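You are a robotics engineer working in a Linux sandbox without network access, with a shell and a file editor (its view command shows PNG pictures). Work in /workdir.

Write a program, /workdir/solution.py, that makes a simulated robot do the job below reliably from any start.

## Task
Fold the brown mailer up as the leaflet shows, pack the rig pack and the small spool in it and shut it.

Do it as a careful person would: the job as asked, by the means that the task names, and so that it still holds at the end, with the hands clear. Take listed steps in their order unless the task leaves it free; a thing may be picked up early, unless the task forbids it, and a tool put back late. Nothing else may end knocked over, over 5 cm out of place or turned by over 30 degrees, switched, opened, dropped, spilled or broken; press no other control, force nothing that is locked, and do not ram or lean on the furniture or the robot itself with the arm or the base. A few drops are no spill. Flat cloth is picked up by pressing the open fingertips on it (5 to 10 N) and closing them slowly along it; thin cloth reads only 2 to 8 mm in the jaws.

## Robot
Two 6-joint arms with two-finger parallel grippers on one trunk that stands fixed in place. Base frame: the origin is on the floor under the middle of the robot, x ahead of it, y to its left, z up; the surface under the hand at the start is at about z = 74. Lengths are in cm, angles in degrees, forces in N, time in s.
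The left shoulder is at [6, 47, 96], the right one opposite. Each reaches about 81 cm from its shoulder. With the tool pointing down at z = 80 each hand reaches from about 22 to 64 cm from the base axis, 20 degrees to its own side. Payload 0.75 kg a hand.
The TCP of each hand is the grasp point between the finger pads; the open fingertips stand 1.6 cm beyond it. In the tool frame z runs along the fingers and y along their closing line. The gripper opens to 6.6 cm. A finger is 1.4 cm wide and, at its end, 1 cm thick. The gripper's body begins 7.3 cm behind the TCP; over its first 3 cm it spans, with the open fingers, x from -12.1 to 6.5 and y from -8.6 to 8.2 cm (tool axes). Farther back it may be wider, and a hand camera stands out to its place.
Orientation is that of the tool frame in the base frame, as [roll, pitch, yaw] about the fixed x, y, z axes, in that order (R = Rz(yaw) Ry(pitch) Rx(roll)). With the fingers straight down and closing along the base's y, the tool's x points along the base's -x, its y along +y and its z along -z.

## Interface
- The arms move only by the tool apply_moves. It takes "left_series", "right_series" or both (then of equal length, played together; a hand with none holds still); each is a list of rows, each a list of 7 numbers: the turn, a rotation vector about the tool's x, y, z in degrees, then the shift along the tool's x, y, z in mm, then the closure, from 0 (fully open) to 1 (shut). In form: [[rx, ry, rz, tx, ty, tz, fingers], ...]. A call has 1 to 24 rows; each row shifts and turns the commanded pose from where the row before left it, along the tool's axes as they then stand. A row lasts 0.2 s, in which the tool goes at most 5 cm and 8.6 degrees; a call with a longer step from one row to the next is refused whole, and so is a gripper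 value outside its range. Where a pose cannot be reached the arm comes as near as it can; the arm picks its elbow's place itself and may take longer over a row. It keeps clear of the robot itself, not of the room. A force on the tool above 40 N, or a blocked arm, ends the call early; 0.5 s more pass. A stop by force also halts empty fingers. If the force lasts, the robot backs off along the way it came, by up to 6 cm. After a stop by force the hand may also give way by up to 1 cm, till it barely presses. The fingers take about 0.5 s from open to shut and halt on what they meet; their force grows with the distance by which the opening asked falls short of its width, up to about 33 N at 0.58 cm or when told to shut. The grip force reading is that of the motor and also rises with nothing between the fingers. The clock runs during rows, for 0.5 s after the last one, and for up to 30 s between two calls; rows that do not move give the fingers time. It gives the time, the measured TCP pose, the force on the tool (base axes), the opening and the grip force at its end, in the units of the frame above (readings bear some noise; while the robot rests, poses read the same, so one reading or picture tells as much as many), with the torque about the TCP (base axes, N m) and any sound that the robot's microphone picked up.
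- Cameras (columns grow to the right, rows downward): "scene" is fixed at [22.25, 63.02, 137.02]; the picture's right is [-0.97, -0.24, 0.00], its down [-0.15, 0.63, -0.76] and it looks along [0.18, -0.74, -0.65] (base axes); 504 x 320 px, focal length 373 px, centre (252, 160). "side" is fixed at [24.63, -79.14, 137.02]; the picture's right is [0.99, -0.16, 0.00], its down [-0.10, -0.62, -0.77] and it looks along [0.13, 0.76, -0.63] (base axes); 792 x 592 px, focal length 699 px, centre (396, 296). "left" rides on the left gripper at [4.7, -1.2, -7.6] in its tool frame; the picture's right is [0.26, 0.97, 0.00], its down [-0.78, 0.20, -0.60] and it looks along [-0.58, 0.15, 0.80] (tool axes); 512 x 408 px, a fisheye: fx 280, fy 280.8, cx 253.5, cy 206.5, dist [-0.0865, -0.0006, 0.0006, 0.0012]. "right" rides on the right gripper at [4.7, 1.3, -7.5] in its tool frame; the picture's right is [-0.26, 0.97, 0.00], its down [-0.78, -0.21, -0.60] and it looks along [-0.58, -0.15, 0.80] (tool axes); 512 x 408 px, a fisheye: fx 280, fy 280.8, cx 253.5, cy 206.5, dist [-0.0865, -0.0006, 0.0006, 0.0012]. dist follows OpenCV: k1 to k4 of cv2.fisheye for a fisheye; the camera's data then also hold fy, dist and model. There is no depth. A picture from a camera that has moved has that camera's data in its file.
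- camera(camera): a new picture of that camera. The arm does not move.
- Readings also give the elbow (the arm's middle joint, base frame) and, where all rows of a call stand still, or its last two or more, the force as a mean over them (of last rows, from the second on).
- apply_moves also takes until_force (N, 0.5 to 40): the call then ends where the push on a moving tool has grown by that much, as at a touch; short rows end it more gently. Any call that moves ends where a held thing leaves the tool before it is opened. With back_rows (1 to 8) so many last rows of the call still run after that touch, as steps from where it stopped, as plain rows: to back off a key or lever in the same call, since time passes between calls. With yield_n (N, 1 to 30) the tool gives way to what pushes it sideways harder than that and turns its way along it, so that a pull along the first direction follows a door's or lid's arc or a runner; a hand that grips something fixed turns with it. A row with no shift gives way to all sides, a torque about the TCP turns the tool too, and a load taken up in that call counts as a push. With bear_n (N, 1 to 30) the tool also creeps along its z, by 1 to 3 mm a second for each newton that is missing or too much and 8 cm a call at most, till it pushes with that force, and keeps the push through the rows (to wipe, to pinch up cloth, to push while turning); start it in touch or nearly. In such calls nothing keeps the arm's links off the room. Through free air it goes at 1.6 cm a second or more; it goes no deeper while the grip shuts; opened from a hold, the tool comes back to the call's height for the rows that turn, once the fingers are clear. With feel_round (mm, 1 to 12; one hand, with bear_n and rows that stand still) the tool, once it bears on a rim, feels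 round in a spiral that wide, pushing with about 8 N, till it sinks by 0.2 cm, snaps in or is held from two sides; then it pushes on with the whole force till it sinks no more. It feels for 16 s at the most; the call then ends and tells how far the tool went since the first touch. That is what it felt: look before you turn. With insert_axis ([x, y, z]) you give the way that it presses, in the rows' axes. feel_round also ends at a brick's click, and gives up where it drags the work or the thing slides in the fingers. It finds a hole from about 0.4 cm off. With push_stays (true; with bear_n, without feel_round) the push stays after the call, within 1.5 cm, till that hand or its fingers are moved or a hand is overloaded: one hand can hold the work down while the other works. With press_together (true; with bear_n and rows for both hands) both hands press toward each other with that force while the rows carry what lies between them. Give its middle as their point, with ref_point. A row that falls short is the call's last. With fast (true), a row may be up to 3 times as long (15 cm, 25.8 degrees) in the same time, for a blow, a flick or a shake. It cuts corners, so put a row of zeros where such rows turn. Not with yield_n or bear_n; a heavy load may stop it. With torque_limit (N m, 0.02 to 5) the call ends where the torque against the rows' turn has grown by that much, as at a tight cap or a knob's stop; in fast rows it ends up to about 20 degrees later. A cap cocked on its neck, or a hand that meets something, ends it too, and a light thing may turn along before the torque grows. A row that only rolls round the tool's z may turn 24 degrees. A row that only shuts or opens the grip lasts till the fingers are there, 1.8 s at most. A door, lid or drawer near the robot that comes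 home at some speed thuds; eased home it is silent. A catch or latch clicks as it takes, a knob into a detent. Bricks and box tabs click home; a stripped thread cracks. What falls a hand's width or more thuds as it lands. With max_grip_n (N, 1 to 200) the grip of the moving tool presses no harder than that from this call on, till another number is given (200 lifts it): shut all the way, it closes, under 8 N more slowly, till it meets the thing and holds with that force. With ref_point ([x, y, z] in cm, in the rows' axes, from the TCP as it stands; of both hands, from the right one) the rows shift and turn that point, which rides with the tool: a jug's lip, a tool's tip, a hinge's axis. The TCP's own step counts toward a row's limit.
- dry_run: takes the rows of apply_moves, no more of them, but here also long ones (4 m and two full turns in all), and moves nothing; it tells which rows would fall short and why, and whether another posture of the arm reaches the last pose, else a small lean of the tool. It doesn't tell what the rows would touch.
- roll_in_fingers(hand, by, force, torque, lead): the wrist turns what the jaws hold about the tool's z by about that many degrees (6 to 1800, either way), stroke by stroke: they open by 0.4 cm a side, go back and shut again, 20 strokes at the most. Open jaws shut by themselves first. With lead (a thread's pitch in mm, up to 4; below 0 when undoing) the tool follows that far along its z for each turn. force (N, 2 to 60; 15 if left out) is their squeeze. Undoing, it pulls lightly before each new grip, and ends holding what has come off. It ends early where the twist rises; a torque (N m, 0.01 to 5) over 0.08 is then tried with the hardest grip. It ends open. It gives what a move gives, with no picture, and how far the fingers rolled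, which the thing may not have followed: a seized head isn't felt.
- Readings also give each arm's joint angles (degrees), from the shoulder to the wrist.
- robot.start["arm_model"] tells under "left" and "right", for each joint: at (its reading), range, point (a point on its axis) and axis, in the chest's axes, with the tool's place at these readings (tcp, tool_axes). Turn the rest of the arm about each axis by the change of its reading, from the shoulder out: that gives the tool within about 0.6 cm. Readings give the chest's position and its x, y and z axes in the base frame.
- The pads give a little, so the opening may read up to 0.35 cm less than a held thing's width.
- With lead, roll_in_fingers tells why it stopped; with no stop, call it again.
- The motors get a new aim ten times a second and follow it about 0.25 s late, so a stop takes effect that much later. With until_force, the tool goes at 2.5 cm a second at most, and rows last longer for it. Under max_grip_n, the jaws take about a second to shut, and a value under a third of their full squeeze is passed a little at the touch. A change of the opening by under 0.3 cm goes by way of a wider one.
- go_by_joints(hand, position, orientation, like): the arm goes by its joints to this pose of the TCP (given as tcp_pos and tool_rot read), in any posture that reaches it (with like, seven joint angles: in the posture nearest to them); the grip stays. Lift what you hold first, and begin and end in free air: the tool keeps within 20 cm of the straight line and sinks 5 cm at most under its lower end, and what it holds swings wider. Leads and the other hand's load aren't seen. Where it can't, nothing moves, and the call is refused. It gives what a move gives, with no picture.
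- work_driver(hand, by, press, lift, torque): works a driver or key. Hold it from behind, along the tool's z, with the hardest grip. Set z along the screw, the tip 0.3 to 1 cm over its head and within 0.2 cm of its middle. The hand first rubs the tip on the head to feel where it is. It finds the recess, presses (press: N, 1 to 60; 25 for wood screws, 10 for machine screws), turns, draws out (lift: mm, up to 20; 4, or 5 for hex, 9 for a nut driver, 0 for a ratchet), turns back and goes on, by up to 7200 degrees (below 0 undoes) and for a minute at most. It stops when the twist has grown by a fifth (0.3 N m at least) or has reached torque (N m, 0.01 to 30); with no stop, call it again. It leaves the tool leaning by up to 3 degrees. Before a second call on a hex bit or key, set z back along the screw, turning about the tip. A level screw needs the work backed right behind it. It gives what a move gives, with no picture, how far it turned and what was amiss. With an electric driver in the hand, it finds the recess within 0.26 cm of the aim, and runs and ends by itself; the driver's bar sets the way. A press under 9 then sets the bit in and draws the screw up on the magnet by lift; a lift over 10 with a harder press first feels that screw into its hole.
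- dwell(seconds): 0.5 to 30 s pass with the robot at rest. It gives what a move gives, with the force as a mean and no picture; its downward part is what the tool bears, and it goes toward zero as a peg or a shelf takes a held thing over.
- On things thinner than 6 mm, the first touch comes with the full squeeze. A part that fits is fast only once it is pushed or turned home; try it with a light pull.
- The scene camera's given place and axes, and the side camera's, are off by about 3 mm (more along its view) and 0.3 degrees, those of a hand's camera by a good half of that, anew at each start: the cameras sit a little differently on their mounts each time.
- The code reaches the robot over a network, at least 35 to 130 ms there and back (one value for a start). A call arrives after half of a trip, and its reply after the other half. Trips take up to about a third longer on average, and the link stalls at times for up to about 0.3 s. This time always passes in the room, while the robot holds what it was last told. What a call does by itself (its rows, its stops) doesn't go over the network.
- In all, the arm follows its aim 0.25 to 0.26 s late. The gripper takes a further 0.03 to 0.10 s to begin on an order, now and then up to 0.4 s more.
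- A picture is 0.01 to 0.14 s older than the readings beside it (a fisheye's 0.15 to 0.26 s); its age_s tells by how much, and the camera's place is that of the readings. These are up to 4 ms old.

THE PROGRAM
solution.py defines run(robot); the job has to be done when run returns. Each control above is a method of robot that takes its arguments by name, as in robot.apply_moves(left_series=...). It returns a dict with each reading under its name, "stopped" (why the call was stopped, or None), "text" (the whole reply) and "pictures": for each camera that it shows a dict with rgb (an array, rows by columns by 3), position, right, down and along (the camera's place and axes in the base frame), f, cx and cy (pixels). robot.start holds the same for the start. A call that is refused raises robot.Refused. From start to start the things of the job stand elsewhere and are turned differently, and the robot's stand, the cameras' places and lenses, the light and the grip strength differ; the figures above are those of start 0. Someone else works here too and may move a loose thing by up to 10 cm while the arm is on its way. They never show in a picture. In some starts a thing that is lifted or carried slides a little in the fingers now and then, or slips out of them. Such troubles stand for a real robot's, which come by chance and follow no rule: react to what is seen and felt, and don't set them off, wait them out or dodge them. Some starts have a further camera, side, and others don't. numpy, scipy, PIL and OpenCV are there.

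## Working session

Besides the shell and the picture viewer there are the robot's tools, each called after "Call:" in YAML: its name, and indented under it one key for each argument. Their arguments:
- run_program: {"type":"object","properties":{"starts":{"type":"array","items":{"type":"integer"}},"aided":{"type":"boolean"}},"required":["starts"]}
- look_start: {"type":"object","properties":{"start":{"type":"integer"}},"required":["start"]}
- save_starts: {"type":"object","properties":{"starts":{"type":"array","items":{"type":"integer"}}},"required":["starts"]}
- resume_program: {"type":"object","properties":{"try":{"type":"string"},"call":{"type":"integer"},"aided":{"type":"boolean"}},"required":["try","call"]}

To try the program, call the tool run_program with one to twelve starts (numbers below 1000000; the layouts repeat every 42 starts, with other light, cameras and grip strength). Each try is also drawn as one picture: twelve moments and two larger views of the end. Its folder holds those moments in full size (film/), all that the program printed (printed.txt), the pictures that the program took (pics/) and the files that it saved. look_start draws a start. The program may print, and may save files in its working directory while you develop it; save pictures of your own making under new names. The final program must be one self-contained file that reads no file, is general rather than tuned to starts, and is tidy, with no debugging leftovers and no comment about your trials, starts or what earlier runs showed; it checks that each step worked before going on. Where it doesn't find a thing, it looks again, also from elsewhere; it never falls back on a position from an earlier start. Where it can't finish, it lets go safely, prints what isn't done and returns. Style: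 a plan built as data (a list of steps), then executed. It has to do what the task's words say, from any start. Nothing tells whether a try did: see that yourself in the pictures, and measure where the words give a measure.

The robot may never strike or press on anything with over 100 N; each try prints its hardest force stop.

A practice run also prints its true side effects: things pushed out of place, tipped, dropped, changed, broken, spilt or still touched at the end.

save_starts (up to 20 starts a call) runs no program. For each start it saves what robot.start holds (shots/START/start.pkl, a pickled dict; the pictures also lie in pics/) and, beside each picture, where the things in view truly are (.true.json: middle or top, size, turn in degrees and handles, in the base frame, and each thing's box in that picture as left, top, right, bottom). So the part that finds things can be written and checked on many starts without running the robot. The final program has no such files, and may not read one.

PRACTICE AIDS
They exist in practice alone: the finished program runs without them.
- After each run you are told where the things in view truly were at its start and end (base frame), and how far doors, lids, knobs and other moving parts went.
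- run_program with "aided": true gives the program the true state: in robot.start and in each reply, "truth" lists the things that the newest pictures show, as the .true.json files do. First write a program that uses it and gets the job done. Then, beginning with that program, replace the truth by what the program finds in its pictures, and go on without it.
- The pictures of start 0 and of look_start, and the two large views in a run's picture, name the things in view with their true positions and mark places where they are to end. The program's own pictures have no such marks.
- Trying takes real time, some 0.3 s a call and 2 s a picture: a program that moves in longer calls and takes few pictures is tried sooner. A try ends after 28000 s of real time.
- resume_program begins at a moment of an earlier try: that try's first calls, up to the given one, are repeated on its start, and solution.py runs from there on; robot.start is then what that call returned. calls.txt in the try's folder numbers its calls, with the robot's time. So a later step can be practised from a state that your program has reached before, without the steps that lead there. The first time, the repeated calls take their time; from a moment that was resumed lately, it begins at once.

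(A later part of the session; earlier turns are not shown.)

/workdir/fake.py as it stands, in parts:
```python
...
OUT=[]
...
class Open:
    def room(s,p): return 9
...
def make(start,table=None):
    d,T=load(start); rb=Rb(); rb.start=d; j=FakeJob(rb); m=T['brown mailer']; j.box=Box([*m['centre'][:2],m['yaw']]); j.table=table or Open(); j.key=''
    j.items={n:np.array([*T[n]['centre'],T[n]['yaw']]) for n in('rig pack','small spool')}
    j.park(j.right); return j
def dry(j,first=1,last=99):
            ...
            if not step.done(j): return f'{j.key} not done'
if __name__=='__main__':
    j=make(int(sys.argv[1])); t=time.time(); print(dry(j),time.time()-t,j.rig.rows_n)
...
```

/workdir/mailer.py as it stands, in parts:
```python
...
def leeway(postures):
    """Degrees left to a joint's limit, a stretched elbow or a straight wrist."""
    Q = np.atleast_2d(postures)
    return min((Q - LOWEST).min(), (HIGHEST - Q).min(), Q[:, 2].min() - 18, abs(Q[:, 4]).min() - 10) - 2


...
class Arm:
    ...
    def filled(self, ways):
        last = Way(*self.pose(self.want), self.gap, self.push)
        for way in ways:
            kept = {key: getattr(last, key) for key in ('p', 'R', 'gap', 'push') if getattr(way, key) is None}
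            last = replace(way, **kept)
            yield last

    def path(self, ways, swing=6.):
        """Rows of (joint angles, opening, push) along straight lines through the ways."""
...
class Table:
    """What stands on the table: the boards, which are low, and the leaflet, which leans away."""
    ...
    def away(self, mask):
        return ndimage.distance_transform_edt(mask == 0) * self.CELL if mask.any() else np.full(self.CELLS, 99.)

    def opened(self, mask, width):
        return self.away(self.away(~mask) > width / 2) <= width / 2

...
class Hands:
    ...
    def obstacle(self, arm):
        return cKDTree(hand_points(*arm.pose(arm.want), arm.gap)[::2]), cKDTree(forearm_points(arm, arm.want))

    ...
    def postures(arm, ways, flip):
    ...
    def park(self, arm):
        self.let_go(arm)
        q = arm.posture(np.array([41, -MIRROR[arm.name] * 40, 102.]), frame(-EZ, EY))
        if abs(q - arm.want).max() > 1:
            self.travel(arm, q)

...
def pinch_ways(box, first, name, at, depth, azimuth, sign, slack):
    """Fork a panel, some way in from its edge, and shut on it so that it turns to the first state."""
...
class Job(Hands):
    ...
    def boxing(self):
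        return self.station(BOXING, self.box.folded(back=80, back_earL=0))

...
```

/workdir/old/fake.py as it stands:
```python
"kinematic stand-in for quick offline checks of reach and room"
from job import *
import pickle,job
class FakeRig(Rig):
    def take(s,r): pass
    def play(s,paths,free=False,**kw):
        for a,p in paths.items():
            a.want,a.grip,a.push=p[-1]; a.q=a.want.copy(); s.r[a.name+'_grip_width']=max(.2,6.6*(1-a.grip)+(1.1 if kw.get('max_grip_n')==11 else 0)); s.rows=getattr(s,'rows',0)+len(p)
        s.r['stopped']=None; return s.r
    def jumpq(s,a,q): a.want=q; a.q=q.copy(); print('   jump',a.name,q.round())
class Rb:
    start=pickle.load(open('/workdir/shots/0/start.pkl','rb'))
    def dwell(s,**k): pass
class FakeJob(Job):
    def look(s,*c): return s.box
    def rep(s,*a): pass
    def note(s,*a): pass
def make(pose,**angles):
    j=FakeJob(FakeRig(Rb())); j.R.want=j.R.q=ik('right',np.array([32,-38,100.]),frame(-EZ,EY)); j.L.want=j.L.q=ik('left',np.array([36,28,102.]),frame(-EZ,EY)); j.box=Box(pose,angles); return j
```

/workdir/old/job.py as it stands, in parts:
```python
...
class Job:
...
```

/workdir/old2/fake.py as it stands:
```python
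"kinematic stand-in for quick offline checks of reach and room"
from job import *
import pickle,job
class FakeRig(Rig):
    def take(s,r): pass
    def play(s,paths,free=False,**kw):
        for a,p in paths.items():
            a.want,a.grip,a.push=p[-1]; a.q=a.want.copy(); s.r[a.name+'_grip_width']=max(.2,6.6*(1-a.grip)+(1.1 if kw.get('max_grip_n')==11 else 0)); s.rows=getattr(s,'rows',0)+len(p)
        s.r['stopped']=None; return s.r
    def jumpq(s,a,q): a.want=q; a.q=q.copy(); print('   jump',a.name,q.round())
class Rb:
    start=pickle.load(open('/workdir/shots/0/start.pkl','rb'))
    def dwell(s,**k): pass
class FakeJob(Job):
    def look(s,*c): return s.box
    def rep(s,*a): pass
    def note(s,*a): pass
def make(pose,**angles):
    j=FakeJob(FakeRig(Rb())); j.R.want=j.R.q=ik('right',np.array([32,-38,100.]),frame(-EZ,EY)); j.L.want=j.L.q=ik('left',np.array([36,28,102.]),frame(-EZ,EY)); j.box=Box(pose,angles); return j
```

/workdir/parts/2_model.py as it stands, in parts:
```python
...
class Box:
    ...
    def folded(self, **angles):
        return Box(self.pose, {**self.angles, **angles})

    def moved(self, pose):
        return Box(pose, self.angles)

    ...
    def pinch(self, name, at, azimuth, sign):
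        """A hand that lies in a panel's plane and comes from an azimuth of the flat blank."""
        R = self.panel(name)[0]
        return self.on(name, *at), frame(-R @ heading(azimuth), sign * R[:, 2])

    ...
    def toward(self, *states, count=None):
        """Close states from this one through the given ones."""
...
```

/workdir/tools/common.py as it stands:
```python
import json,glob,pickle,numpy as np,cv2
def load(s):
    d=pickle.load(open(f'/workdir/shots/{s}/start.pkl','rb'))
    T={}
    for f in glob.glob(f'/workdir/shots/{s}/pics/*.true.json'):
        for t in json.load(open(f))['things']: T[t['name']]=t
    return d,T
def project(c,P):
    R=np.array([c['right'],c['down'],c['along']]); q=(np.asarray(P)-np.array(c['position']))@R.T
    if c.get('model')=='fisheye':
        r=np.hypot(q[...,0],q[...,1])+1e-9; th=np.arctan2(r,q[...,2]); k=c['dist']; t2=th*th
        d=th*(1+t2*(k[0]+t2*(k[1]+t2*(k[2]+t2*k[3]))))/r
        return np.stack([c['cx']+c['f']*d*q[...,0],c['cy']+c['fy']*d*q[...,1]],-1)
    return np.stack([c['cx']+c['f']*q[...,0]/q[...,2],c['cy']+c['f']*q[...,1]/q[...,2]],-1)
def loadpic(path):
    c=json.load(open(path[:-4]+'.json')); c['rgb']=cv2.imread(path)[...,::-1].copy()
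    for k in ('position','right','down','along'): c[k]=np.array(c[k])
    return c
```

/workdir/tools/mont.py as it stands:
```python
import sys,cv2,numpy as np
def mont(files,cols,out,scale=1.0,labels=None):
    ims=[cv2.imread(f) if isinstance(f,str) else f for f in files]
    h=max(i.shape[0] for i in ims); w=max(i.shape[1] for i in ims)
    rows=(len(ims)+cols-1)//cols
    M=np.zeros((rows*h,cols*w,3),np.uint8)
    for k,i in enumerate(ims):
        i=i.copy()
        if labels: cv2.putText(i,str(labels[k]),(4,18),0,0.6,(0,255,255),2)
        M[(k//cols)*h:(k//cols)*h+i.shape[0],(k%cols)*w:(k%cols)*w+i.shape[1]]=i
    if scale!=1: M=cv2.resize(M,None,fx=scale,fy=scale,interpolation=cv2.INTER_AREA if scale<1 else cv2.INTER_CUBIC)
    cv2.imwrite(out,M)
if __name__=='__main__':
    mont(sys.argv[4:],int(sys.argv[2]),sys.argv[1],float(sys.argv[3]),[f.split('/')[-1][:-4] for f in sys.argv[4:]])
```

```bash
cd /workdir; sed -n 130,420p parts/3_eyes.py
```

```text
        cells = (self.pixels(points) - (COARSE - 1) / 2) / COARSE
        return ndimage.map_coordinates(image, [cells[..., 1], cells[..., 0]], order=1, cval=outside)

    def note_table(self):
        """The table is the coolest grey of which there is much."""
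        x, y, _ = np.moveaxis(self.landing(self.rays()), -1, 0)
        colours = self.coarse[(abs(x - 42) < 17) & (abs(y - 8) < 32) & ~self.hidden]
        if len(colours) < 50:
            colours = self.coarse.reshape(-1, 3)
        colours = colours[colours.sum(1) >= .5 * np.percentile(colours.sum(1), 70)]
        warmth = (colours[:, 0] - colours[:, 2]) / (colours.sum(1) + 1)
        table = colours[(abs(warmth - np.percentile(warmth, 15)) < .03) & (abs(warmth + .025) < .075)]
        if len(table) > self.camera.table_share:
            self.camera.table, self.camera.table_share = np.median(table, 0), len(table)

    def tones(self, rgb):
        """Brownness and log brightness, both 0 on the table."""
        rgb = rgb / self.camera.table
        total = rgb.sum(-1)
        return (rgb[..., 0] - rgb[..., 2]) / (total + .15), np.log(total / 3 + .03)

    def edges(self, box, reach):
        """Look for the mailer's visible edges within reach of where they should be."""
        R, shift = box.frames
        folded = np.array([name == 'base' or abs(box[name]) > 25 for name in PANELS])[EDGE_HINGE]
        panel, flat, flat_way = EDGE_PANEL[folded], EDGE_POINT[folded], EDGE_WAY[folded]
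        place = lambda vectors: np.einsum('nij,nj->ni', R[panel], vectors)
        way, eye = place(flat_way), self.place.position
        out = unit(np.cross(way, place(flat) + shift[panel] - eye))
        out *= np.sign((out * np.cross(way, R[panel, :, 2])).sum(1))[:, None]
        flat = flat + EZ * CARD / 2 * np.sign((out * R[panel, :, 2]).sum(1))[:, None]
        points = place(flat) + shift[panel]

        eye_flat = np.einsum('pi,pij->pj', eye - shift, R)[:, None]
        covered, backed = False, False
        for off in (-.15, .3):
            seen = (points + off * out - shift[:, None]) @ R
            part = eye_flat[..., 2] / (eye_flat[..., 2] - seen[..., 2] + 1e-9)
            hit = (part > 0) & (beyond(eye_flat + part[..., None] * (seen - eye_flat)) < .05)
            hit[panel, np.arange(len(panel))] = False
            covered, backed = covered | (hit & (part < 1) & (abs(seen[..., 2]) > .2)).any(0), hit.any(0)
        clear = self.coarse_at(self.hidden.astype(np.float32), points, 1) < .3
        keep = clear & ~covered & (length(np.cross(way, unit(points - eye))) > .25)
        panel, flat, points, way, out, backed = (a[keep] for a in (panel, flat, points, way, out, backed))

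        pixel = self.pixels(points)
        along, across = ((self.pixels(points + .05 * v) - pixel) / .05 for v in (way, out))
        across -= unit(along) * (across * unit(along)).sum(1)[:, None]
        scale = length(across)
        span = np.maximum(reach, 2.5 / scale)
        steps = np.arange(-23, 24) * np.maximum(span / 20, .5 / scale)[:, None]
        spots = pixel[:, None] + steps[..., None] * across[:, None] + np.array([-.2, 0, .2])[:, None, None, None] * along[:, None]
        brown, light = (ndimage.map_coordinates(image, [spots[..., 1], spots[..., 0]], order=1, cval=none).mean(0)
                        for image, none in ((self.brown, 0), (self.light, -3)))
        steps, inner, outer = steps[:, 3:-3], np.s_[:, :-6], np.s_[:, 6:]
        rim = (brown[inner] - brown[outer]) / .06 * (light[outer] > -.6) * (brown[outer] < .09)
        fold = np.minimum(abs(light[inner] - light[outer]) / .1, 4) * (np.minimum(brown[inner], brown[outer]) > .04)
        strength = np.where(backed[:, None], fold, rim) * (abs(steps) <= span[:, None])
        best = (strength * (1 - .4 * (steps / span[:, None])**2)).argmax(1)[:, None]
        peak = np.take_along_axis(strength, best, 1)
        weight = np.maximum(strength - .6 * peak, 0) * (abs(np.arange(41) - best) <= 5) + 1e-9
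        miss = (weight * steps).sum(1) / weight.sum(1)
        dark = (light[:, 17:30].min(1) < -.6) & (brown[:, 17:30].min(1) < .03)
        normal = unit(np.cross(way, points + miss[:, None] * out - eye)) @ self.place.axes
        spread = np.hypot(.6 / scale, np.where(backed, .12, .05))
        return Edges(panel, flat, normal, spread, miss, peak[:, 0] > 1, backed, dark)


@dataclass
class Edges:
    panel: np.ndarray
    flat: np.ndarray        # the sample's place in the flat blank
    normal: np.ndarray      # of the plane through the camera in which the edge was found
    spread: np.ndarray
    miss: np.ndarray
    found: np.ndarray
    backed: np.ndarray      # there is card behind it
    dark: np.ndarray        # too dark to tell

    def tally(self):
        """Points for the edges that are where they should be, and the count of those that are and aren't."""
        right = self.found & (abs(self.miss) < 2.2 * self.spread)
        wrong = ~right & ~self.dark
        rim = ~self.backed
        return np.array([np.where(rim, right - 1. * wrong, .6 * right - .3 * wrong).sum(),
                         (right & rim).sum(), (wrong & rim).sum()])


@dataclass
class Fit:
    box: Box
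    places: list
    spread: np.ndarray
    score: float
    right: int
    wrong: int

    @property
    def good(self):
        return self.right > 25 and self.right > 1.5 * self.wrong

    @property
    def likely(self):
        """Where an arm hides most of the mailer, many edges are looked for in vain."""
        return self.good or self.right > max(60, .6 * self.wrong)

    @property
    def possible(self):
        return all(self.box['top' + side] > -20 and self.box['inner' + side] > -60 for side in SIDE)


POSE = ['x', 'y', 'yaw']


def changed(box, names, change):
    change = dict(zip(names, change))
    return Box(box.pose + [change.pop(name, 0) for name in POSE],
               {**box.angles, **{name: box[name] + by for name, by in change.items()}})


def slopes(box, names, panel, points):
    """How points of the mailer move with each of the named quantities."""
    out, local = [], (points - box.origin) @ box.R
    for name in names:
        if name in HINGES:
            parent, at, (dx, dy) = HINGES[name]
            axis = np.radians(box.panel(parent)[0] @ [dy, -dx, 0])
            out.append(np.cross(axis, points - box.on(parent, *at)) * TURNS_WITH[name][panel, None])
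        else:
            near = changed(box, [name], [.01])
            out.append((local @ near.R.T + near.origin - points) / .01)
    return np.reshape(out, (len(names), len(points), 3))


def fit(box, views, doubt, view_doubts, reaches):
    """Bring the mailer's edges onto those in the views. The doubts tell what may change, and how far."""
    names, places = list(doubt), [view.place for view in views]
    prior = 1 / np.concatenate([list(doubt.values()), *view_doubts])**2
    x, now = np.zeros(len(prior)), box
    blocks = [slice(len(names) + 6 * i, len(names) + 6 * i + 6) for i in range(len(views))]
    for reach in reaches:
        found = [view.edges(now, reach) for view in views]
        for _ in range(3):
            information, pull, (R, shift) = np.diag(prior), -prior * x, now.frames
            for view, edges, block in zip(views, found, blocks):
                points = np.einsum('nij,nj->ni', R[edges.panel], edges.flat) + shift[edges.panel]
                normal = edges.normal @ view.place.axes.T
                miss = (normal * (points - view.place.position)).sum(1)
                J = np.zeros((len(miss), len(x)))
                J[:, :len(names)] = (slopes(now, names, edges.panel, points) * normal).sum(-1).T
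                J[:, block] = -np.c_[normal, np.radians(np.cross(points - view.place.pivot, normal))]
                spread = np.maximum(edges.spread, reach / 7)
                weight = .3 * edges.found / spread**2 / (1 + (miss / spread / 1.8)**2)
                information, pull = information + J.T * weight @ J, pull - J.T @ (weight * miss)
            x += np.linalg.solve(information, pull)
            now = changed(box, names, x)
            for view, place, block in zip(views, places, blocks):
                view.place = place.off(x[block])
    tally = sum(view.edges(now, .45).tally() for view in views)
    result = Fit(now, [view.place for view in views], np.linalg.inv(information), tally[0] - prior @ x**2 / 2, *tally[1:])
    for view, place in zip(views, places):
        view.place = place
    return result


def search(box, views, span, swing, count=3):
    """The poses near the given one at which the mailer best covers brown and only brown."""
    flat = Box((0, 0, 0), box.angles)
    R, shift = flat.frames
    inward = np.cross(EZ, EDGE_WAY)
    inside, around = ((np.einsum('nij,nj->ni', R[EDGE_PANEL], EDGE_POINT + off * inward) + shift[EDGE_PANEL])[::5]
                      for off in (1, -2))
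    around = around[(around[:, 2] < TABLE + .5) & (np.array([flat.distance(p[None]) for p in around]) > 1.5)]
    points, sign = np.vstack([inside, around]), np.r_[np.ones(len(inside)), -np.ones(len(around))]
    points = points - TABLE * EZ
    reach, layers = span + 29, np.arange(int(points[:, 2].max()) + 2)
    steps = np.arange(-reach, reach + 1)
    grid = np.stack(np.meshgrid(box.pose[0] + steps, box.pose[1] + steps, TABLE + layers, indexing='ij'), -1)
    evidence = np.lib.stride_tricks.sliding_window_view(sum(view.coarse_at(view.evidence, grid) for view in views),
                                                        (2 * span + 1,) * 2, (0, 1))
    yaws = box.pose[2] + np.arange(-swing, swing + .1, 4)
    cells = [np.rint(points @ turn(EZ * yaw).T + [29, 29, 0]).astype(int) for yaw in yaws]
    scores = np.array([np.tensordot(sign, evidence[tuple(cell.T)], 1) for cell in cells])
    peaks = np.argwhere(scores == ndimage.maximum_filter(scores, 7))
    best = sorted(peaks, key=lambda i: -scores[tuple(i)])[:count]
    return [box.moved([box.pose[0] + x - span, box.pose[1] + y - span, yaws[yaw]]) for yaw, x, y in best]


class Eyes:
    """The cameras, their calibration on the flat blank, and the looks at the mailer."""

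    def __init__(self, rig):
        self.rig, self.shots = rig, []
        self.cameras = {name: Camera(picture, rig.arms.get(name)) for name, picture in rig.robot.start['pictures'].items()}
        self.fixed = [name for name in self.cameras if name not in rig.arms]

    def view(self, name, picture=None):
        return View(picture or self.rig.picture(name), self.cameras[name], self.rig.arms.values())

    def forget(self):
        self.shots.clear()
        for camera in self.cameras.values():
            camera.errors[:] = 0

    @staticmethod
    def settle(views):
        for view in views:
            view.place = view.reckoned(view.camera.errors)

    @staticmethod
    def find_blank(views):
        doubts = [[1.5, 1.5, 1, 4, 4, 4] if view.camera.arm else [.5, .5, .5, .3, .3, .3] for view in views]
        fits = [fit(box, views, dict(x=3, y=3, yaw=6), doubts, (3, 2, 1.2, .7, .4))
                for box in search(Box((38, 15, -90)), views, 21, 180)]
        return max(fits, key=lambda found: found.score)

    def sight(self, view, blank):
        """Note where the flat blank says that this view's camera is."""
        fits, reckoned = [], view.place
        for seen in [blank] + (search(blank, [view], 6, 12, 1) if view.camera.arm else []):
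            R = blank.R @ seen.R.T
            view.place = reckoned.carried(R, blank.origin - R @ seen.origin)
            doubt = [3, 3, 3, 8, 8, 8] if view.camera.arm else [2, 2, .5, .4, .4, 2]
            fits.append(fit(blank, [view], {}, [doubt], (2.5, 1.8, 1.2, .7, .4, .3)))
        best = max(fits, key=lambda found: found.score)
        view.place = best.places[0] if best.good else reckoned
        if best.good:
            self.shots.append((view, best.places[0].carried(blank.R.T, -blank.R.T @ blank.origin), best.spread))
        return best.good

    def calibrate(self, blank, cameras):
        """Fit the cameras' and arms' errors to the sightings; with several cameras also the blank's pose."""
        errors = [camera.errors for camera in cameras]
        doubt = np.concatenate([[3, 3, 5] if len(cameras) > 1 else [1e-3] * 3] + [(c.arm or c).DOUBT for c in cameras])
        ends = np.cumsum([3] + [len(e) for e in errors])
        shots = [(view, seen, cameras.index(view.camera), np.linalg.inv(np.linalg.cholesky(
            spread + np.diag([.1] * 3 + [.3] * 3 if view.camera.arm else [.03] * 6)**2)))
            for view, seen, spread in self.shots if view.camera in cameras]

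        def misses(x):
            box, parts = Box(blank.pose + x[:3]), np.split(x, ends)[1:]
            return np.concatenate([weight @ view.reckoned(parts[i]).offset_to(seen.carried(box.R, box.origin))
                                   for view, seen, i, weight in shots] + [x / doubt])
        x = np.concatenate([NOTHING] + errors)
        for loss in ('soft_l1', 'cauchy'):
            x = least_squares(misses, x, loss=loss, f_scale=2, x_scale=doubt, ftol=1e-4).x
        for own, part in zip(errors, np.split(x, ends)[1:]):
            own[:] = part
        return Box(blank.pose + x[:3])

    @staticmethod
    def best_of(states, views, doubt, head_start=4):
        """The state that fits best. The first one is the expected one and gets a head start."""
        doubts = [[.2, .2, .2, .5, .5, .5] if view.camera.arm else [.15] * 6 for view in views]
        first = fit(states[0], views, doubt, doubts, (1.6, 1, .6, .4))
        first.score += head_start
        others = [fit(state.moved(first.box.pose if first.good else state.pose), views, doubt, doubts, (1, .6, .4))
                  for state in states[1:]]
        return max([first] + others, key=attrgetter('possible', 'score'))

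    def track(self, states, views, doubt, loose, odds=3):
        """The same. While the edges that fit don't outnumber the others by these odds, the mailer
        is also sought farther off, and then each of its loose hinges at other angles."""
        best = self.best_of(states, views, doubt)
        if best.right < 3 * best.wrong + 20:
            best = max([best] + [self.best_of([state.moved(guess.pose) for state in states], views, {**doubt, 'x': 2, 'y': 2, 'yaw': 5})
                                 for guess in search(states[0], views, 13, 40)], key=attrgetter('score'))
        for name in loose:
            if best.right < odds * best.wrong + 20:
                others = [best.box.folded(**{name: best.box[name] + by}) for by in (-42, -28, -14, 14, 28, 42)]
                best = self.best_of([best.box] + others, views, {**doubt, name: 8}, 25)
        return best


class Table:
    """What stands on the table: the boards, which are low, and the leaflet, which leans away."""
    CORNER, CELL, CELLS = np.array([10., -50]), .5, (160, 220)

    def __init__(self, views, blank):
        cells = np.moveaxis(np.indices(self.CELLS), 0, -1) * self.CELL + self.CORNER
        points = np.dstack([cells, np.full(self.CELLS, TABLE)])
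        bare, wood = np.zeros(self.CELLS), np.zeros(self.CELLS)
        for view in views:
            eye = view.place.position
            past_stand = eye[0] + (cells[..., 0] - eye[0]) * (eye[2] - 84) / (eye[2] - TABLE) > 19
            steep = -unit(points - eye)[..., 2]
            weight = (view.coarse_at(view.hidden.astype(np.float32), points, 1) < .1) * past_stand * steep**2 * (steep > .3)
            pixels = view.pixels(points).astype(np.float32)
            brown, light = (cv2.remap(image, pixels, None, cv2.INTER_LINEAR) for image in (view.brown, view.light))
            plain = (abs(brown) < .035) & (abs(light + .08) < .37)
            bare += weight * np.where(plain, 1.5, -1. * (light > -.45))
```

```bash
cd /workdir; sed -n 420,513p parts/3_eyes.py; ls runs/*/table.png | wc -l; ls runs/*/table.png | sed 's/.*start//; s/.table.png//' | awk '{print $1%42}' | sort -n | uniq -c | awk '{printf "%s:%s ",$2,$1}'
```

```text
            bare += weight * np.where(plain, 1.5, -1. * (light > -.45))
            wood += weight * np.where(brown > .07, 1, -1. * (light > -.45))
        under = beyond(((points.reshape(-1, 3) - blank.origin) @ blank.R)[None]).min(0).reshape(self.CELLS) < 1.2
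        free = self.opened(~self.opened(~(bare > 0) & ~under, 1.5), 2.5)
        boards = np.zeros(self.CELLS, np.uint8)
        labels, count = ndimage.label(self.opened((wood > 0) & ~under, 1))
        for piece in (labels == i + 1 for i in range(count)):
            hull = cv2.fillConvexPoly(np.zeros_like(boards), cv2.convexHull(cv2.findNonZero(piece.astype(np.uint8))), 1)
            if piece.sum() > 60 and cells[piece][:, 0].mean() < 65 and free[abs(self.away(hull) - 2.5) < 1].mean() > .3:
                boards |= hull
        ahead = cells - blank.pose[:2]
        leaflet = ~free & (self.away(boards) > 1) & (ahead[..., 0] > np.maximum(12, .8 * abs(ahead[..., 1])))
        self.to_board, self.to_leaflet = self.away(boards), self.away(self.opened(leaflet, 5))
        self.to_edge = self.away(~free & (self.to_board > 2))

    def away(self, mask):
        return ndimage.distance_transform_edt(mask == 0) * self.CELL if mask.any() else np.full(self.CELLS, 99.)

    def opened(self, mask, width):
        return self.away(self.away(~mask) > width / 2) <= width / 2

    def at(self, grid, points):
        i, j = np.clip(np.rint((points[..., :2] - self.CORNER) / self.CELL).astype(int), 0, np.array(self.CELLS) - 1).T
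        return grid[i, j].T

    def room(self, points, boards=2.7):
        """The least distance from the points to the leaflet and to what lies on the boards."""
        height = points[:, 2] - TABLE
        return min((self.at(self.to_leaflet, points) + .25 * height - .5).min(),
                   np.maximum(self.at(self.to_board, points) - .5, height - boards).min())

    def room_to_lie(self, rim):
        """The same for the mailer, whose base also has to stay on the table."""
        return min(self.room(rim), off_stand(rim), self.at(self.to_edge, rim[:16]).min())


THICK, BOARD = 1.7, .9
AROUND = np.array([heading(azimuth) for azimuth in range(0, 360, 15)])


@dataclass
class Item:
    """A thing to pack. It is told by a patch: the pack's blue body, the spool's white label."""
    name: str
    width: float
    round: bool
    play: float     # how far the patch's outline may stray
    slot: float     # its place along the mailer

    def corners(self, place):
        patch = 2.25 * AROUND + THICK / 2 * EZ if self.round else list(product((-2.5, 2.5), (-3.25, 3.25), (-.85, .85)))
        return patch @ turn(EZ * place[3]).T + place[:3]

    def patches(self, view):
        masks = [(view.light > level) & (abs(view.brown) < .07) for level in (-.5, -.15, .2)] if self.round else [view.brown < -.13]
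        for mask in masks:
            for contour in cv2.findContours(mask.astype(np.uint8), cv2.RETR_LIST, cv2.CHAIN_APPROX_NONE)[0]:
                if 25 < len(contour) < 900 and cv2.contourArea(contour, True) < 0:
                    yield view.camera.rays_at(contour[:, 0].astype(float)) @ view.place.axes.T

    def match(self, view, rays, level):
        """The share of a patch's outline that the item explains if it lies on this level, and its place then."""
        flat = lambda toward: view.landing(toward, level + THICK)
        outline, place = flat(rays), lambda x: np.array([x[0], x[1], level + THICK / 2, x[2]])
        area = lambda points: cv2.contourArea(cv2.convexHull(points[:, :2].astype(np.float32)))
        shape = lambda x: flat(self.corners(place(x)) - view.place.position)
        pixel = length(outline[0] - view.place.position) / view.camera.focal[0]
        middle, reach = outline.mean(0)[:2], (outline @ AROUND.T).max(0) + pixel * (.4 if self.round else 1.5)
        if length(middle - [42, -8]) > 45 or not .45 < area(outline) / area(shape([*middle, 0])) < 1.3:
            return 0, None
        middle += (reach - (shape([*middle, 0]) @ AROUND.T).max(0)) @ AROUND[:, :2] * 2 / len(AROUND)
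        misses = lambda x: np.r_[(shape(x) @ AROUND.T).max(0) + x[3] - reach, x[3]]
        best = min((least_squares(misses, [*middle, yaw, 0], loss='cauchy', f_scale=.12, x_scale=[1, 1, 15, 1], ftol=1e-4)
                    for yaw in ((0,) if self.round else (0, 45, 90, 135))), key=lambda result: result.cost)
        found, fitting = place(best.x), abs(best.fun[:-1]) < self.play + .6 * pixel
        if self.round:
            ring = lambda image, radius: ndimage.map_coordinates(
                image, view.pixels(found[:3] + THICK / 2 * EZ + radius * AROUND).T[::-1], order=1)
            fitting &= (np.median(ring(view.light, 1.8)) - ring(view.light, 2.5) > .35) & (ring(view.brown, 2.5) > -.13)
        return fitting.mean() * (best.fun.min() > -3.2 * self.play - pixel), found

    def spot(self, view, level=None):
        """The item's middle and yaw, or None. With no level given, it lies on a board or on the table."""
        matches = [(*self.match(view, rays, level or TABLE + BOARD), rays) for rays in self.patches(view)]
        share, place, rays = max(matches, key=lambda match: match[0], default=(0, None, None))
        if share < .55:
            return None
        on_board = view.coarse_at(view.evidence, place[:3] - THICK / 2 * EZ + 4.3 * AROUND).sum() > 0
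        return place if level or on_board else self.match(view, rays, TABLE)[1]


PACK, SPOOL = Item('rig pack', 5., False, .16, -1.9), Item('small spool', 5.4, True, .08, 3.7)


81
0:2 1:1 2:7 3:3 4:1 5:6 6:1 7:4 8:2 9:2 10:2 11:2 12:1 13:8 14:1 15:1 16:2 17:1 18:1 19:1 20:2 21:4 22:1 23:1 24:2 25:2 26:2 27:1 28:2 29:1 30:2 31:2 32:1 33:1 34:1 35:1 36:1 37:1 38:1 39:1 40:1 41:1 
```

```bash
cd /workdir; cat > tools/tabs2.py <<'E'
import sys,glob; sys.path[:0]=['/workdir','/workdir/tools']
from fake import *
T={}
for f in sorted(glob.glob('runs/*/table.png')):
    img=cv2.imread(f)[::-1,::-1].copy()
    if img.shape[:2]!=(160,220): continue
    bad=(img.min(2)==255)
    img=np.where(bad[...,None],cv2.medianBlur(np.where(bad[...,None],np.array([0,200,0],np.uint8),img),5),img)
    m=img>100
    t=Table.__new__(Table)
    edge=~m[...,1]
    lab,n=ndimage.label(edge); sizes=ndimage.sum(edge,lab,range(1,n+1))
    edge=np.isin(lab,1+np.flatnonzero(sizes>12)); edge=t.opened(edge,1)
    t.to_leaflet,t.to_edge,t.to_board=t.away(m[...,0]),t.away(edge),t.away(m[...,2])
    T[int(f.split('start')[1].split('/')[0])%42]=t
pickle.dump(T,open('ck/tables2.pkl','wb')); print(len(T))
E
OMP_NUM_THREADS=1 python tools/tabs2.py
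cat > mc.py <<'E'
"Monte Carlo dry runs: mc.py SEED FIRST LAST LAYOUTS..."
import sys; sys.path.insert(0,'/workdir')
from fake import *
tables=pickle.load(open('/workdir/ck/tables2.pkl','rb')); ERR=pickle.load(open('/workdir/ck/errors.pkl','rb'))
_ap=Job.approach; CH=[]
def approach(s,arm,*a,**k):
    try: return _ap(s,arm,*a,**k)
    finally: CH.append(OUT[-1])
Job.approach=approach
def job(layout,e):
    j=make(layout,tables[layout])
    for n,a in j.rig.arms.items(): a.errors[:]=ERR[e][n]
    j.park(j.right); return j
def report(tag,t,why):
    low={}
    for k,r,what,key,pose in CH:
        if r<(-.15 if k[:4] in("rais",) else .15): low[k]='%.1f %s'%(r,what[:6])
    print(tag,'%ds'%(time.time()-t),'; '.join(f'{k} {v}' for k,v in low.items()),'=> '+why if why else '',flush=True); CH.clear()
if __name__=='__main__':
    rng=np.random.default_rng(int(sys.argv[1]))
    for s in map(int,sys.argv[2:]):
        e=rng.choice(list(ERR)); j=job(s,e); t=time.time()
        try: why=dry(j)
        except Exception as ex: why=traceback.format_exc()[-300:]
        report(f'{s}/{e}',t,why)
E
(OMP_NUM_THREADS=1 python mc.py 1 $(seq 0 2 41) > /tmp/mc1.txt 2>&1 &) ; OMP_NUM_THREADS=1 timeout 550 python mc.py 2 $(seq 1 2 41) > /tmp/mc2.txt 2>&1; cat /tmp/mc1.txt /tmp/mc2.txt
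```

```text
42
0/63 27s  
2/65 26s close_left 0.1 things 
4/78 26s  
6/81 25s  
8/11 10s close_left -0.5 things => close_left: the left arm has no room for the things around at [  35.   17. -106.]
10/53 26s  
12/110 27s  
14/81 27s  
16/45 19s pack rig pack -99.0 joints => pack rig pack: the right arm has no room for the joints at [ 31.    9.5 -92. ]
18/57 26s  
20/47 25s close_left 0.1 things 
22/59 23s  
24/51 23s  
26/112 24s  
28/51 23s close_left 0.1 things 
30/60 23s  
32/72 22s  
34/67 22s  
36/42 23s  
38/11 20s  
40/47 24s  
1/112 26s  
3/51 24s crease_front 0.1 stand 
5/44 27s  
7/57 23s close_left 0.1 things 
9/59 24s  
11/110 25s  
13/62 29s  
15/42 30s  
17/55 25s  
19/70 27s close_left -0.0 things 
21/110 23s  
23/77 23s  
25/83 29s  
27/46 37s pack rig pack -99.0 joints => pack rig pack: the right arm has no room for the joints at [ 31.    9.5 -92. ]
29/47 23s  
31/21 20s  
33/67 6s crease_front -99.0 joints => crease_front: the right arm has no room for the joints at [ 36.  23. -62.]
35/52 19s  
37/48 21s  
39/73 22s  
41/57 23s  
```

```bash
cd /workdir; python - <<'E'
import glob,cv2,numpy as np
T={}
for f in sorted(glob.glob('runs/*/table.png')): T[int(f.split('start')[1].split('/')[0])%42]=f
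ims=[]
for l in (8,33,16,27,19,2):
    im=cv2.resize(cv2.imread(T[l]),None,fx=2,fy=2,interpolation=cv2.INTER_NEAREST); cv2.putText(im,T[l][5:-10],(5,20),0,.6,(255,255,255),2); ims.append(im)
cv2.imwrite('/tmp/m.png',np.vstack([np.hstack(ims[:3]),np.hstack(ims[3:])]))
E
```

```text
(no output)
```

View /tmp/m.png

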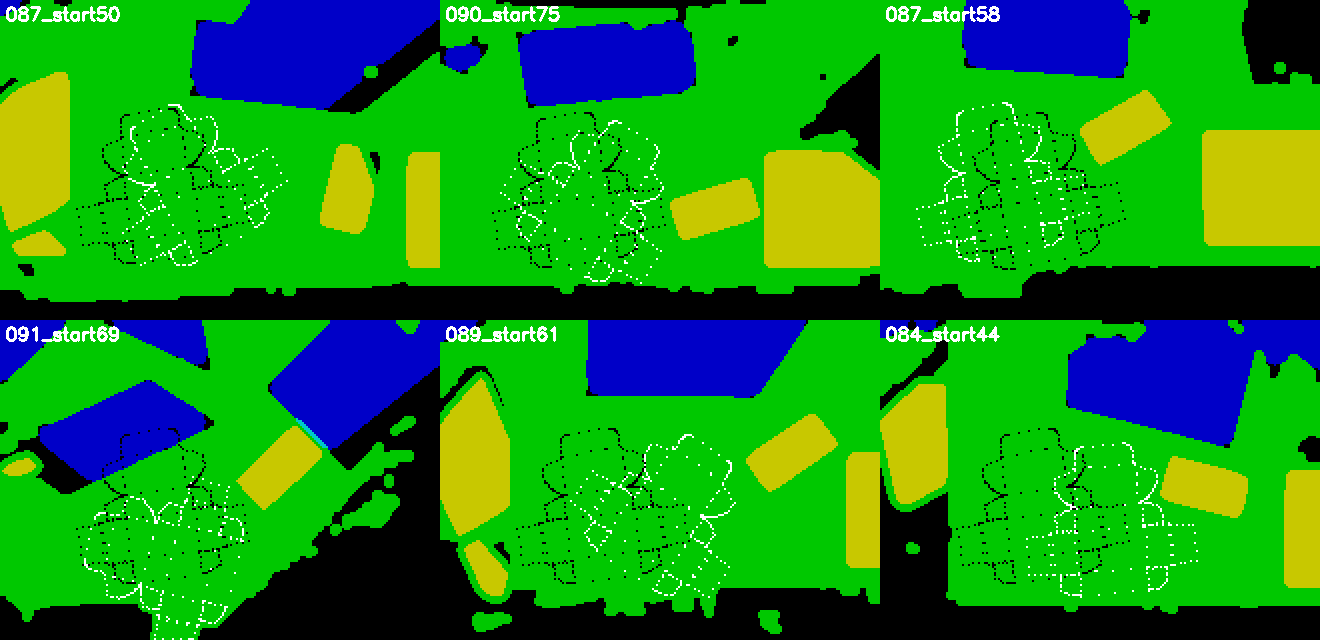

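```bash
cd /workdir; python tools/mont.py /tmp/m.png 2 0.8 shots/8/pics/*side.png shots/33/pics/*side.png shots/16/pics/*side.png shots/27/pics/*side.png 2>&1 | tail -3; ls shots/8 shots/8/pics; cat runs/087_start50/log.txt | tail -42; cat runs/090_start75/log.txt | head -40
```

```text
shots/8:
pics
start.pkl

shots/8/pics:
000_left.json
000_left.png
000_left.true.json
000_right.json
000_right.png
000_right.true.json
000_scene.json
000_scene.png
000_scene.true.json
000_side.json
000_side.png
000_side.true.json
    @50  beL=22  
ratchet back_earL c52
    180,0 
    [19 0,15 w6.56/6.60 a22 x36.5]
    [21 -1,19 w6.56/6.60 a22 x36.5]
    [21 -5,23 w6.09/4.47 a22 x36.4]
    [21 -3,11 w4.29/4.47 a81 x36.4]
    [0 0,-1 w6.59/6.60 a39 x37.0]
    @62 37.1,18.0,-71 beL=39  
carry c64
    180,2.2,-1 0.2 table
    @73 36.0,18.8,-83 beL=42  
ratchet front c75
    0,0 
    [t-2.3 19 0,9 w6.60/6.60 a0 x35.9]
    [27 0,18 w6.60/6.60 a0 x35.9]
    [27 -1,17 w6.05/4.85 a0 x35.8]
    [27 -5,18 w5.74/4.85 a38 x35.8]
    [0 0,-2 w6.54/6.60 a13 x36.0]
    @85  front=13  
ratchet front c87
    0,0 
    [t-2.3 19 0,7 w6.58/6.60 a13 x36.0]
    [29 0,23 w6.55/6.60 a13 x36.0]
    [29 0,16 w5.87/4.77 a13 x35.9]
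    [29 -6,23 w5.36/4.77 a57 x35.9]
    [0 0,-2 w6.59/6.60 a26 x37.2]
    @97 37.3,18.9,-82 front=26  
ratchet front c99
    0,0 
    [t-2.3 19 -1,9 w6.59/6.60 a26 x37.2]
    [27 0,18 w6.59/6.60 a26 x37.2]
    [27 -1,15 w5.65/4.75 a26 x37.0]
    [27 -8,18 w4.83/4.75 a72 x37.0]
    [0 1,-1 w6.61/6.60 a34 x37.8]
    @109  front=34  
crease_front c111
    11.5,35,180 
    9,180,0 0.5 other 
    @127  front=88 feL=-15 feR=-15  
ALL DONE
end call 132 t=215 real=461/376
survey c0
    blank off [ 0.1 -0.1  0. ]
    scene 1 [-0.2  0.5 -0.1  0.1  0.2  0.1] rms [0.04, 0.05, 0.07, 0.0, 0.07, 0.03]
    right 7 [-0.7 -0.6 -0.2  2.8 -1.7  1.3 -0.6 -0.5 -0.4  0.1 -0.1 -0.1] rms [0.08, 0.07, 0.08, 0.11, 0.18, 0.12]
    left 7 [-0.7 -0.2  0.1  2.4  1.1 -0.8  0.4  0.4  0.1 -0.1  0.  -0.1] rms [0.11, 0.07, 0.06, 0.14, 0.29, 0.11]
    side 1 [ 0.3 -0.5  0.4  0.1 -0.2 -0. ] rms [0.03, 0.08, 0.11, 0.0, 0.06, 0.0]
drag c33
    3,180 
    @35 34.2,24.5,-123   
    @41 36.1,24.0,-116   
drag c43
    3,180 
    @51 37.4,24.0,-111   
drag c53
    3,180 
drag c63
    3,180 
    @71 37.8,24.3,-110   
ratchet back_earL c73
    180,0 
    @83  beL=24  
ratchet back_earL c85
    180,0 
    @95  beL=40  
carry c97
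    180,2.2,-1 0.4 table
    @106 34.6,24.6,-82 beL=45  
ratchet front c108
    0,0 0.5 stand
    @118  front=13  
ratchet front c120
    0,0 0.7 stand
    @130 36.2,24.5,-82 front=26  
ratchet front c132
    0,0 
    @142 37.7,24.7,-82 front=36  
crease_front c144
    19.7,35,180 
    9,180,0 
    @160 40.2,25.2,-89 front=85 feL=-5 feR=-5  
```

View /tmp/m.png

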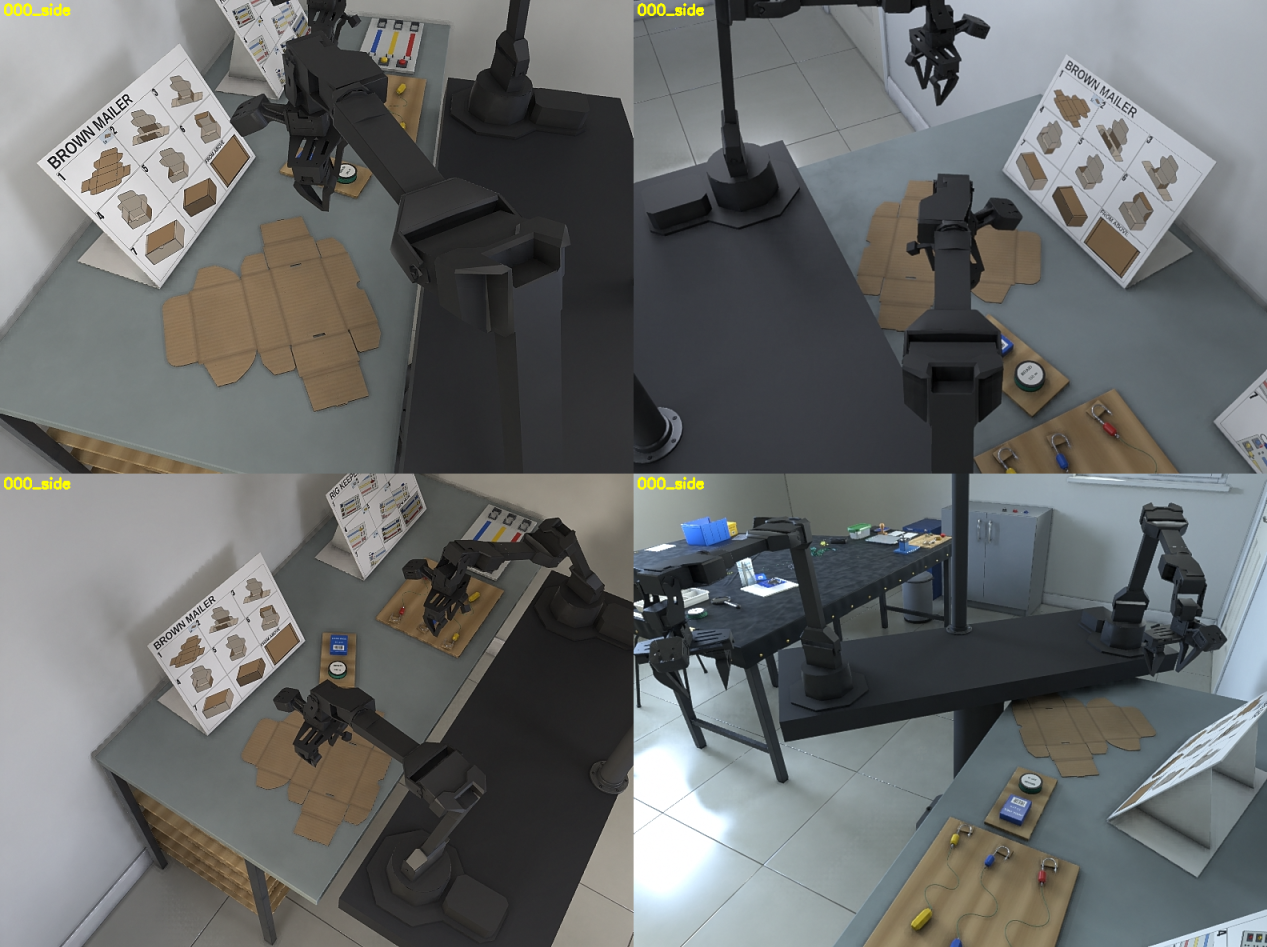

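```bash
cd /workdir; cat > /tmp/t.py <<'E'
import sys; sys.path.insert(0,'/workdir')
from mc import *
import glob
L=pickle.load(open(sorted(glob.glob('runs/091_start79/look_*.pkl'))[-1],'rb')); print(L['true'])
def test(j,first_to,slopes,up_pose):
    box=j.box; there=j.boxing(); arm=j.left; name='back_earL'; at=(-10.9,8.6); out=[]
    def route(box):
        up = box.moved(up_pose(box)).folded(back=95, back_earL=0)
        roll = [up, up.folded(back=136, back_earL=-17), up]
        light = roll[-1].folded(back=80, back_earL=0, lift=.7)
        return roll + [light, light.moved(there), light.moved(there).folded(lift=0)]
    first=max(first_to-box['back_earL']-box['back'],0)
    for slope in slopes:
      for sign in(1,-1):
        az=180-slope
        start = box.folded(**{name: box[name] + first}); states = [start] + start.toward(*route(start))
        P=(*pinch_ways(box, start, name, np.array(at), 2.2, az, sign, .7),[Way(*state.pinch(name, at, az, sign), box=state) for state in states[::3] + states[-1:]])
        ways=list(arm.filled(sum(P,[])))
        for flip in(0,1):
            Q=j.postures(arm,ways,flip)
            if Q is not None and leeway(Q)>-14:
                ob=j.obstacle(j.right)
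                r=min(j.room(arm,q,w,ob,[name]) for w,q in zip(ways,Q))
                print(slope,sign,flip,'lee %.0f'%leeway(Q),'room %.1f %s'%r,'q5',Q[:,5].min().round(),Q[:,5].max().round(),'q3',Q[:,3].min().round(),Q[:,3].max().round(),'q4',Q[:,4].min().round(),Q[:,4].max().round(), 'first',Q[0].round())
j=job(37,79); j.box=Box(*L['true']); print(j.left.errors)
for yaw in(-83,-75,-67):
  j.box=j.box.moved([36.9,18.1,yaw]); print('yaw',yaw)
  test(j,58,(14,22,28,36,44),lambda box:[39, np.clip(box.pose[1], 17, 22), -67])
E
OMP_NUM_THREADS=1 python /tmp/t.py
```

```text
(array([ 37. ,  18.1, -84. ]), {'front': 89.8, 'back': 0.0, 'lid': 0.0, 'tuck': 0.0, 'back_earL': 42.3, 'back_earR': 0.0, 'front_earL': -24.0, 'front_earR': -24.0, 'outerL': 0.0, 'outerR': 0.0, 'topL': 0.0, 'topR': 0.0, 'innerL': 0.0, 'innerR': 0.0, 'wingL': 0.0, 'wingR': 0.0, 'lift': 0.0, 'tip': 0.0, 'rock': 0.0})
[ 1.4  0.2 -0.4 -4.3 -4.  -7.9 -1.2 -0.6 -0.2 -0.2  0.1  0.1]
yaw -83
14 1 0 lee 1 room -5.5 the table q5 -32.0 172.0 q3 42.0 117.0 q4 48.0 92.0 first [  2.  34.  98.  42.  67. 172.]
14 -1 1 lee 1 room -0.7 the table q5 -32.0 172.0 q3 -138.0 -63.0 q4 -84.0 -40.0 first [   2.   34.   98. -138.  -59.  172.]
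22 1 0 lee -2 room -3.4 the table q5 -34.0 175.0 q3 39.0 120.0 q4 51.0 87.0 first [  2.  41.  88.  39.  78. 175.]
22 -1 1 lee -2 room 0.3 the table q5 -34.0 175.0 q3 -141.0 -60.0 q4 -79.0 -43.0 first [   2.   41.   88. -141.  -70.  175.]
28 1 0 lee -4 room -1.7 the table q5 -36.0 177.0 q3 38.0 128.0 q4 52.0 86.0 first [  3.  46.  80.  38.  86. 177.]
28 -1 1 lee -4 room 0.3 the table q5 -36.0 177.0 q3 -142.0 -52.0 q4 -78.0 -44.0 first [   3.   46.   80. -142.  -78.  177.]
36 1 0 lee -7 room 0.2 the table q5 -39.0 180.0 q3 37.0 140.0 q4 51.0 97.0 first [  3.  53.  69.  37.  97. 180.]
36 -1 1 lee -7 room 0.2 the table q5 -39.0 180.0 q3 -143.0 -40.0 q4 -90.0 -43.0 first [   3.   53.   69. -143.  -90.  180.]
44 1 0 lee -10 room 0.2 the table q5 -44.0 183.0 q3 37.0 154.0 q4 42.0 109.0 first [  4.  62.  55.  37. 109. 183.]
44 -1 1 lee -10 room 0.1 the table q5 -44.0 183.0 q3 -143.0 -26.0 q4 -101.0 -34.0 first [   4.   62.   55. -143. -101.  183.]
yaw -75
14 1 0 lee 1 room -5.5 the table q5 -32.0 172.0 q3 47.0 123.0 q4 45.0 92.0 first [  1.  30. 108.  47.  60. 172.]
14 -1 1 lee 1 room -0.7 the table q5 -32.0 172.0 q3 -133.0 -57.0 q4 -84.0 -37.0 first [   1.   30.  108. -133.  -52.  172.]
22 1 0 lee -3 room -3.4 the table q5 -34.0 176.0 q3 43.0 120.0 q4 48.0 87.0 first [  0.  35.  99.  43.  71. 176.]
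22 -1 1 lee -3 room 0.3 the table q5 -34.0 176.0 q3 -137.0 -60.0 q4 -79.0 -40.0 first [   0.   35.   99. -137.  -63.  176.]
28 1 0 lee -5 room -1.7 the table q5 -36.0 178.0 q3 41.0 128.0 q4 50.0 83.0 first [  0.  40.  92.  41.  79. 178.]
28 -1 1 lee -5 room 0.3 the table q5 -36.0 178.0 q3 -139.0 -52.0 q4 -75.0 -42.0 first [   0.   40.   92. -139.  -71.  178.]
36 1 0 lee -7 room 0.2 the table q5 -39.0 180.0 q3 40.0 140.0 q4 50.0 89.0 first [  0.  47.  82.  40.  89. 180.]
36 -1 1 lee -7 room 0.2 the table q5 -39.0 180.0 q3 -140.0 -40.0 q4 -81.0 -42.0 first [   0.   47.   82. -140.  -81.  180.]
44 1 0 lee -9 room 0.2 the table q5 -44.0 182.0 q3 39.0 154.0 q4 42.0 100.0 first [  1.  54.  71.  39. 100. 182.]
44 -1 1 lee -9 room 0.1 the table q5 -44.0 182.0 q3 -141.0 -26.0 q4 -92.0 -34.0 first [   1.   54.   71. -141.  -92.  182.]
yaw -67
14 1 0 lee 1 room -5.5 the table q5 -32.0 172.0 q3 52.0 128.0 q4 41.0 92.0 first [ -0.  25. 118.  52.  54. 172.]
14 -1 1 lee 1 room -0.7 the table q5 -32.0 172.0 q3 -128.0 -52.0 q4 -84.0 -33.0 first [  -0.   25.  118. -128.  -46.  172.]
22 1 0 lee -2 room -3.4 the table q5 -34.0 175.0 q3 48.0 120.0 q4 45.0 87.0 first [ -2.  30. 109.  48.  64. 175.]
22 -1 1 lee -2 room 0.3 the table q5 -34.0 175.0 q3 -132.0 -60.0 q4 -79.0 -37.0 first [  -2.   30.  109. -132.  -56.  175.]
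28 1 0 lee -4 room -1.7 the table q5 -36.0 177.0 q3 46.0 128.0 q4 48.0 83.0 first [ -2.  35. 103.  46.  72. 177.]
28 -1 1 lee -4 room 0.3 the table q5 -36.0 177.0 q3 -134.0 -52.0 q4 -75.0 -40.0 first [  -2.   35.  103. -134.  -64.  177.]
36 1 0 lee -6 room 0.2 the table q5 -39.0 179.0 q3 43.0 140.0 q4 48.0 82.0 first [ -2.  41.  94.  43.  82. 179.]
36 -1 1 lee -6 room 0.2 the table q5 -39.0 179.0 q3 -137.0 -40.0 q4 -74.0 -40.0 first [  -2.   41.   94. -137.  -74.  179.]
44 1 0 lee -8 room 0.2 the table q5 -44.0 181.0 q3 42.0 154.0 q4 42.0 92.0 first [ -2.  48.  84.  42.  92. 181.]
44 -1 1 lee -8 room 0.1 the table q5 -44.0 181.0 q3 -138.0 -26.0 q4 -84.0 -34.0 first [  -2.   48.   84. -138.  -84.  181.]
```

```bash
cd /workdir; sed -i '/^for yaw in/,$d' /tmp/t.py; cat >> /tmp/t.py <<'E'
for f in(50,58,64,70):
  print('first',f); test(j,f,(22,28),lambda box:[39, np.clip(box.pose[1], 17, 22), -67])
E
OMP_NUM_THREADS=1 python /tmp/t.py | grep -v " 1 0 lee"
```

```text
(array([ 37. ,  18.1, -84. ]), {'front': 89.8, 'back': 0.0, 'lid': 0.0, 'tuck': 0.0, 'back_earL': 42.3, 'back_earR': 0.0, 'front_earL': -24.0, 'front_earR': -24.0, 'outerL': 0.0, 'outerR': 0.0, 'topL': 0.0, 'topR': 0.0, 'innerL': 0.0, 'innerR': 0.0, 'wingL': 0.0, 'wingR': 0.0, 'lift': 0.0, 'tip': 0.0, 'rock': 0.0})
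[ 1.4  0.2 -0.4 -4.3 -4.  -7.9 -1.2 -0.6 -0.2 -0.2  0.1  0.1]
first 50
22 -1 1 lee 6 room 0.3 the table q5 -34.0 167.0 q3 -135.0 -61.0 q4 -79.0 -49.0 first [  -0.   43.   88. -135.  -72.  167.]
28 -1 1 lee 3 room 0.3 the table q5 -36.0 170.0 q3 -137.0 -52.0 q4 -80.0 -49.0 first [   0.   48.   80. -137.  -80.  170.]
first 58
22 -1 1 lee -2 room 0.3 the table q5 -34.0 175.0 q3 -141.0 -61.0 q4 -79.0 -44.0 first [   3.   41.   87. -141.  -71.  175.]
28 -1 1 lee -5 room 0.3 the table q5 -36.0 178.0 q3 -143.0 -52.0 q4 -79.0 -44.0 first [   3.   46.   79. -143.  -79.  178.]
first 64
22 -1 1 lee -9 room 0.3 the table q5 -34.0 182.0 q3 -146.0 -61.0 q4 -79.0 -40.0 first [   5.   41.   85. -146.  -71.  182.]
28 -1 1 lee -11 room 0.3 the table q5 -36.0 184.0 q3 -147.0 -52.0 q4 -79.0 -41.0 first [   5.   46.   77. -147.  -79.  184.]
first 70
```

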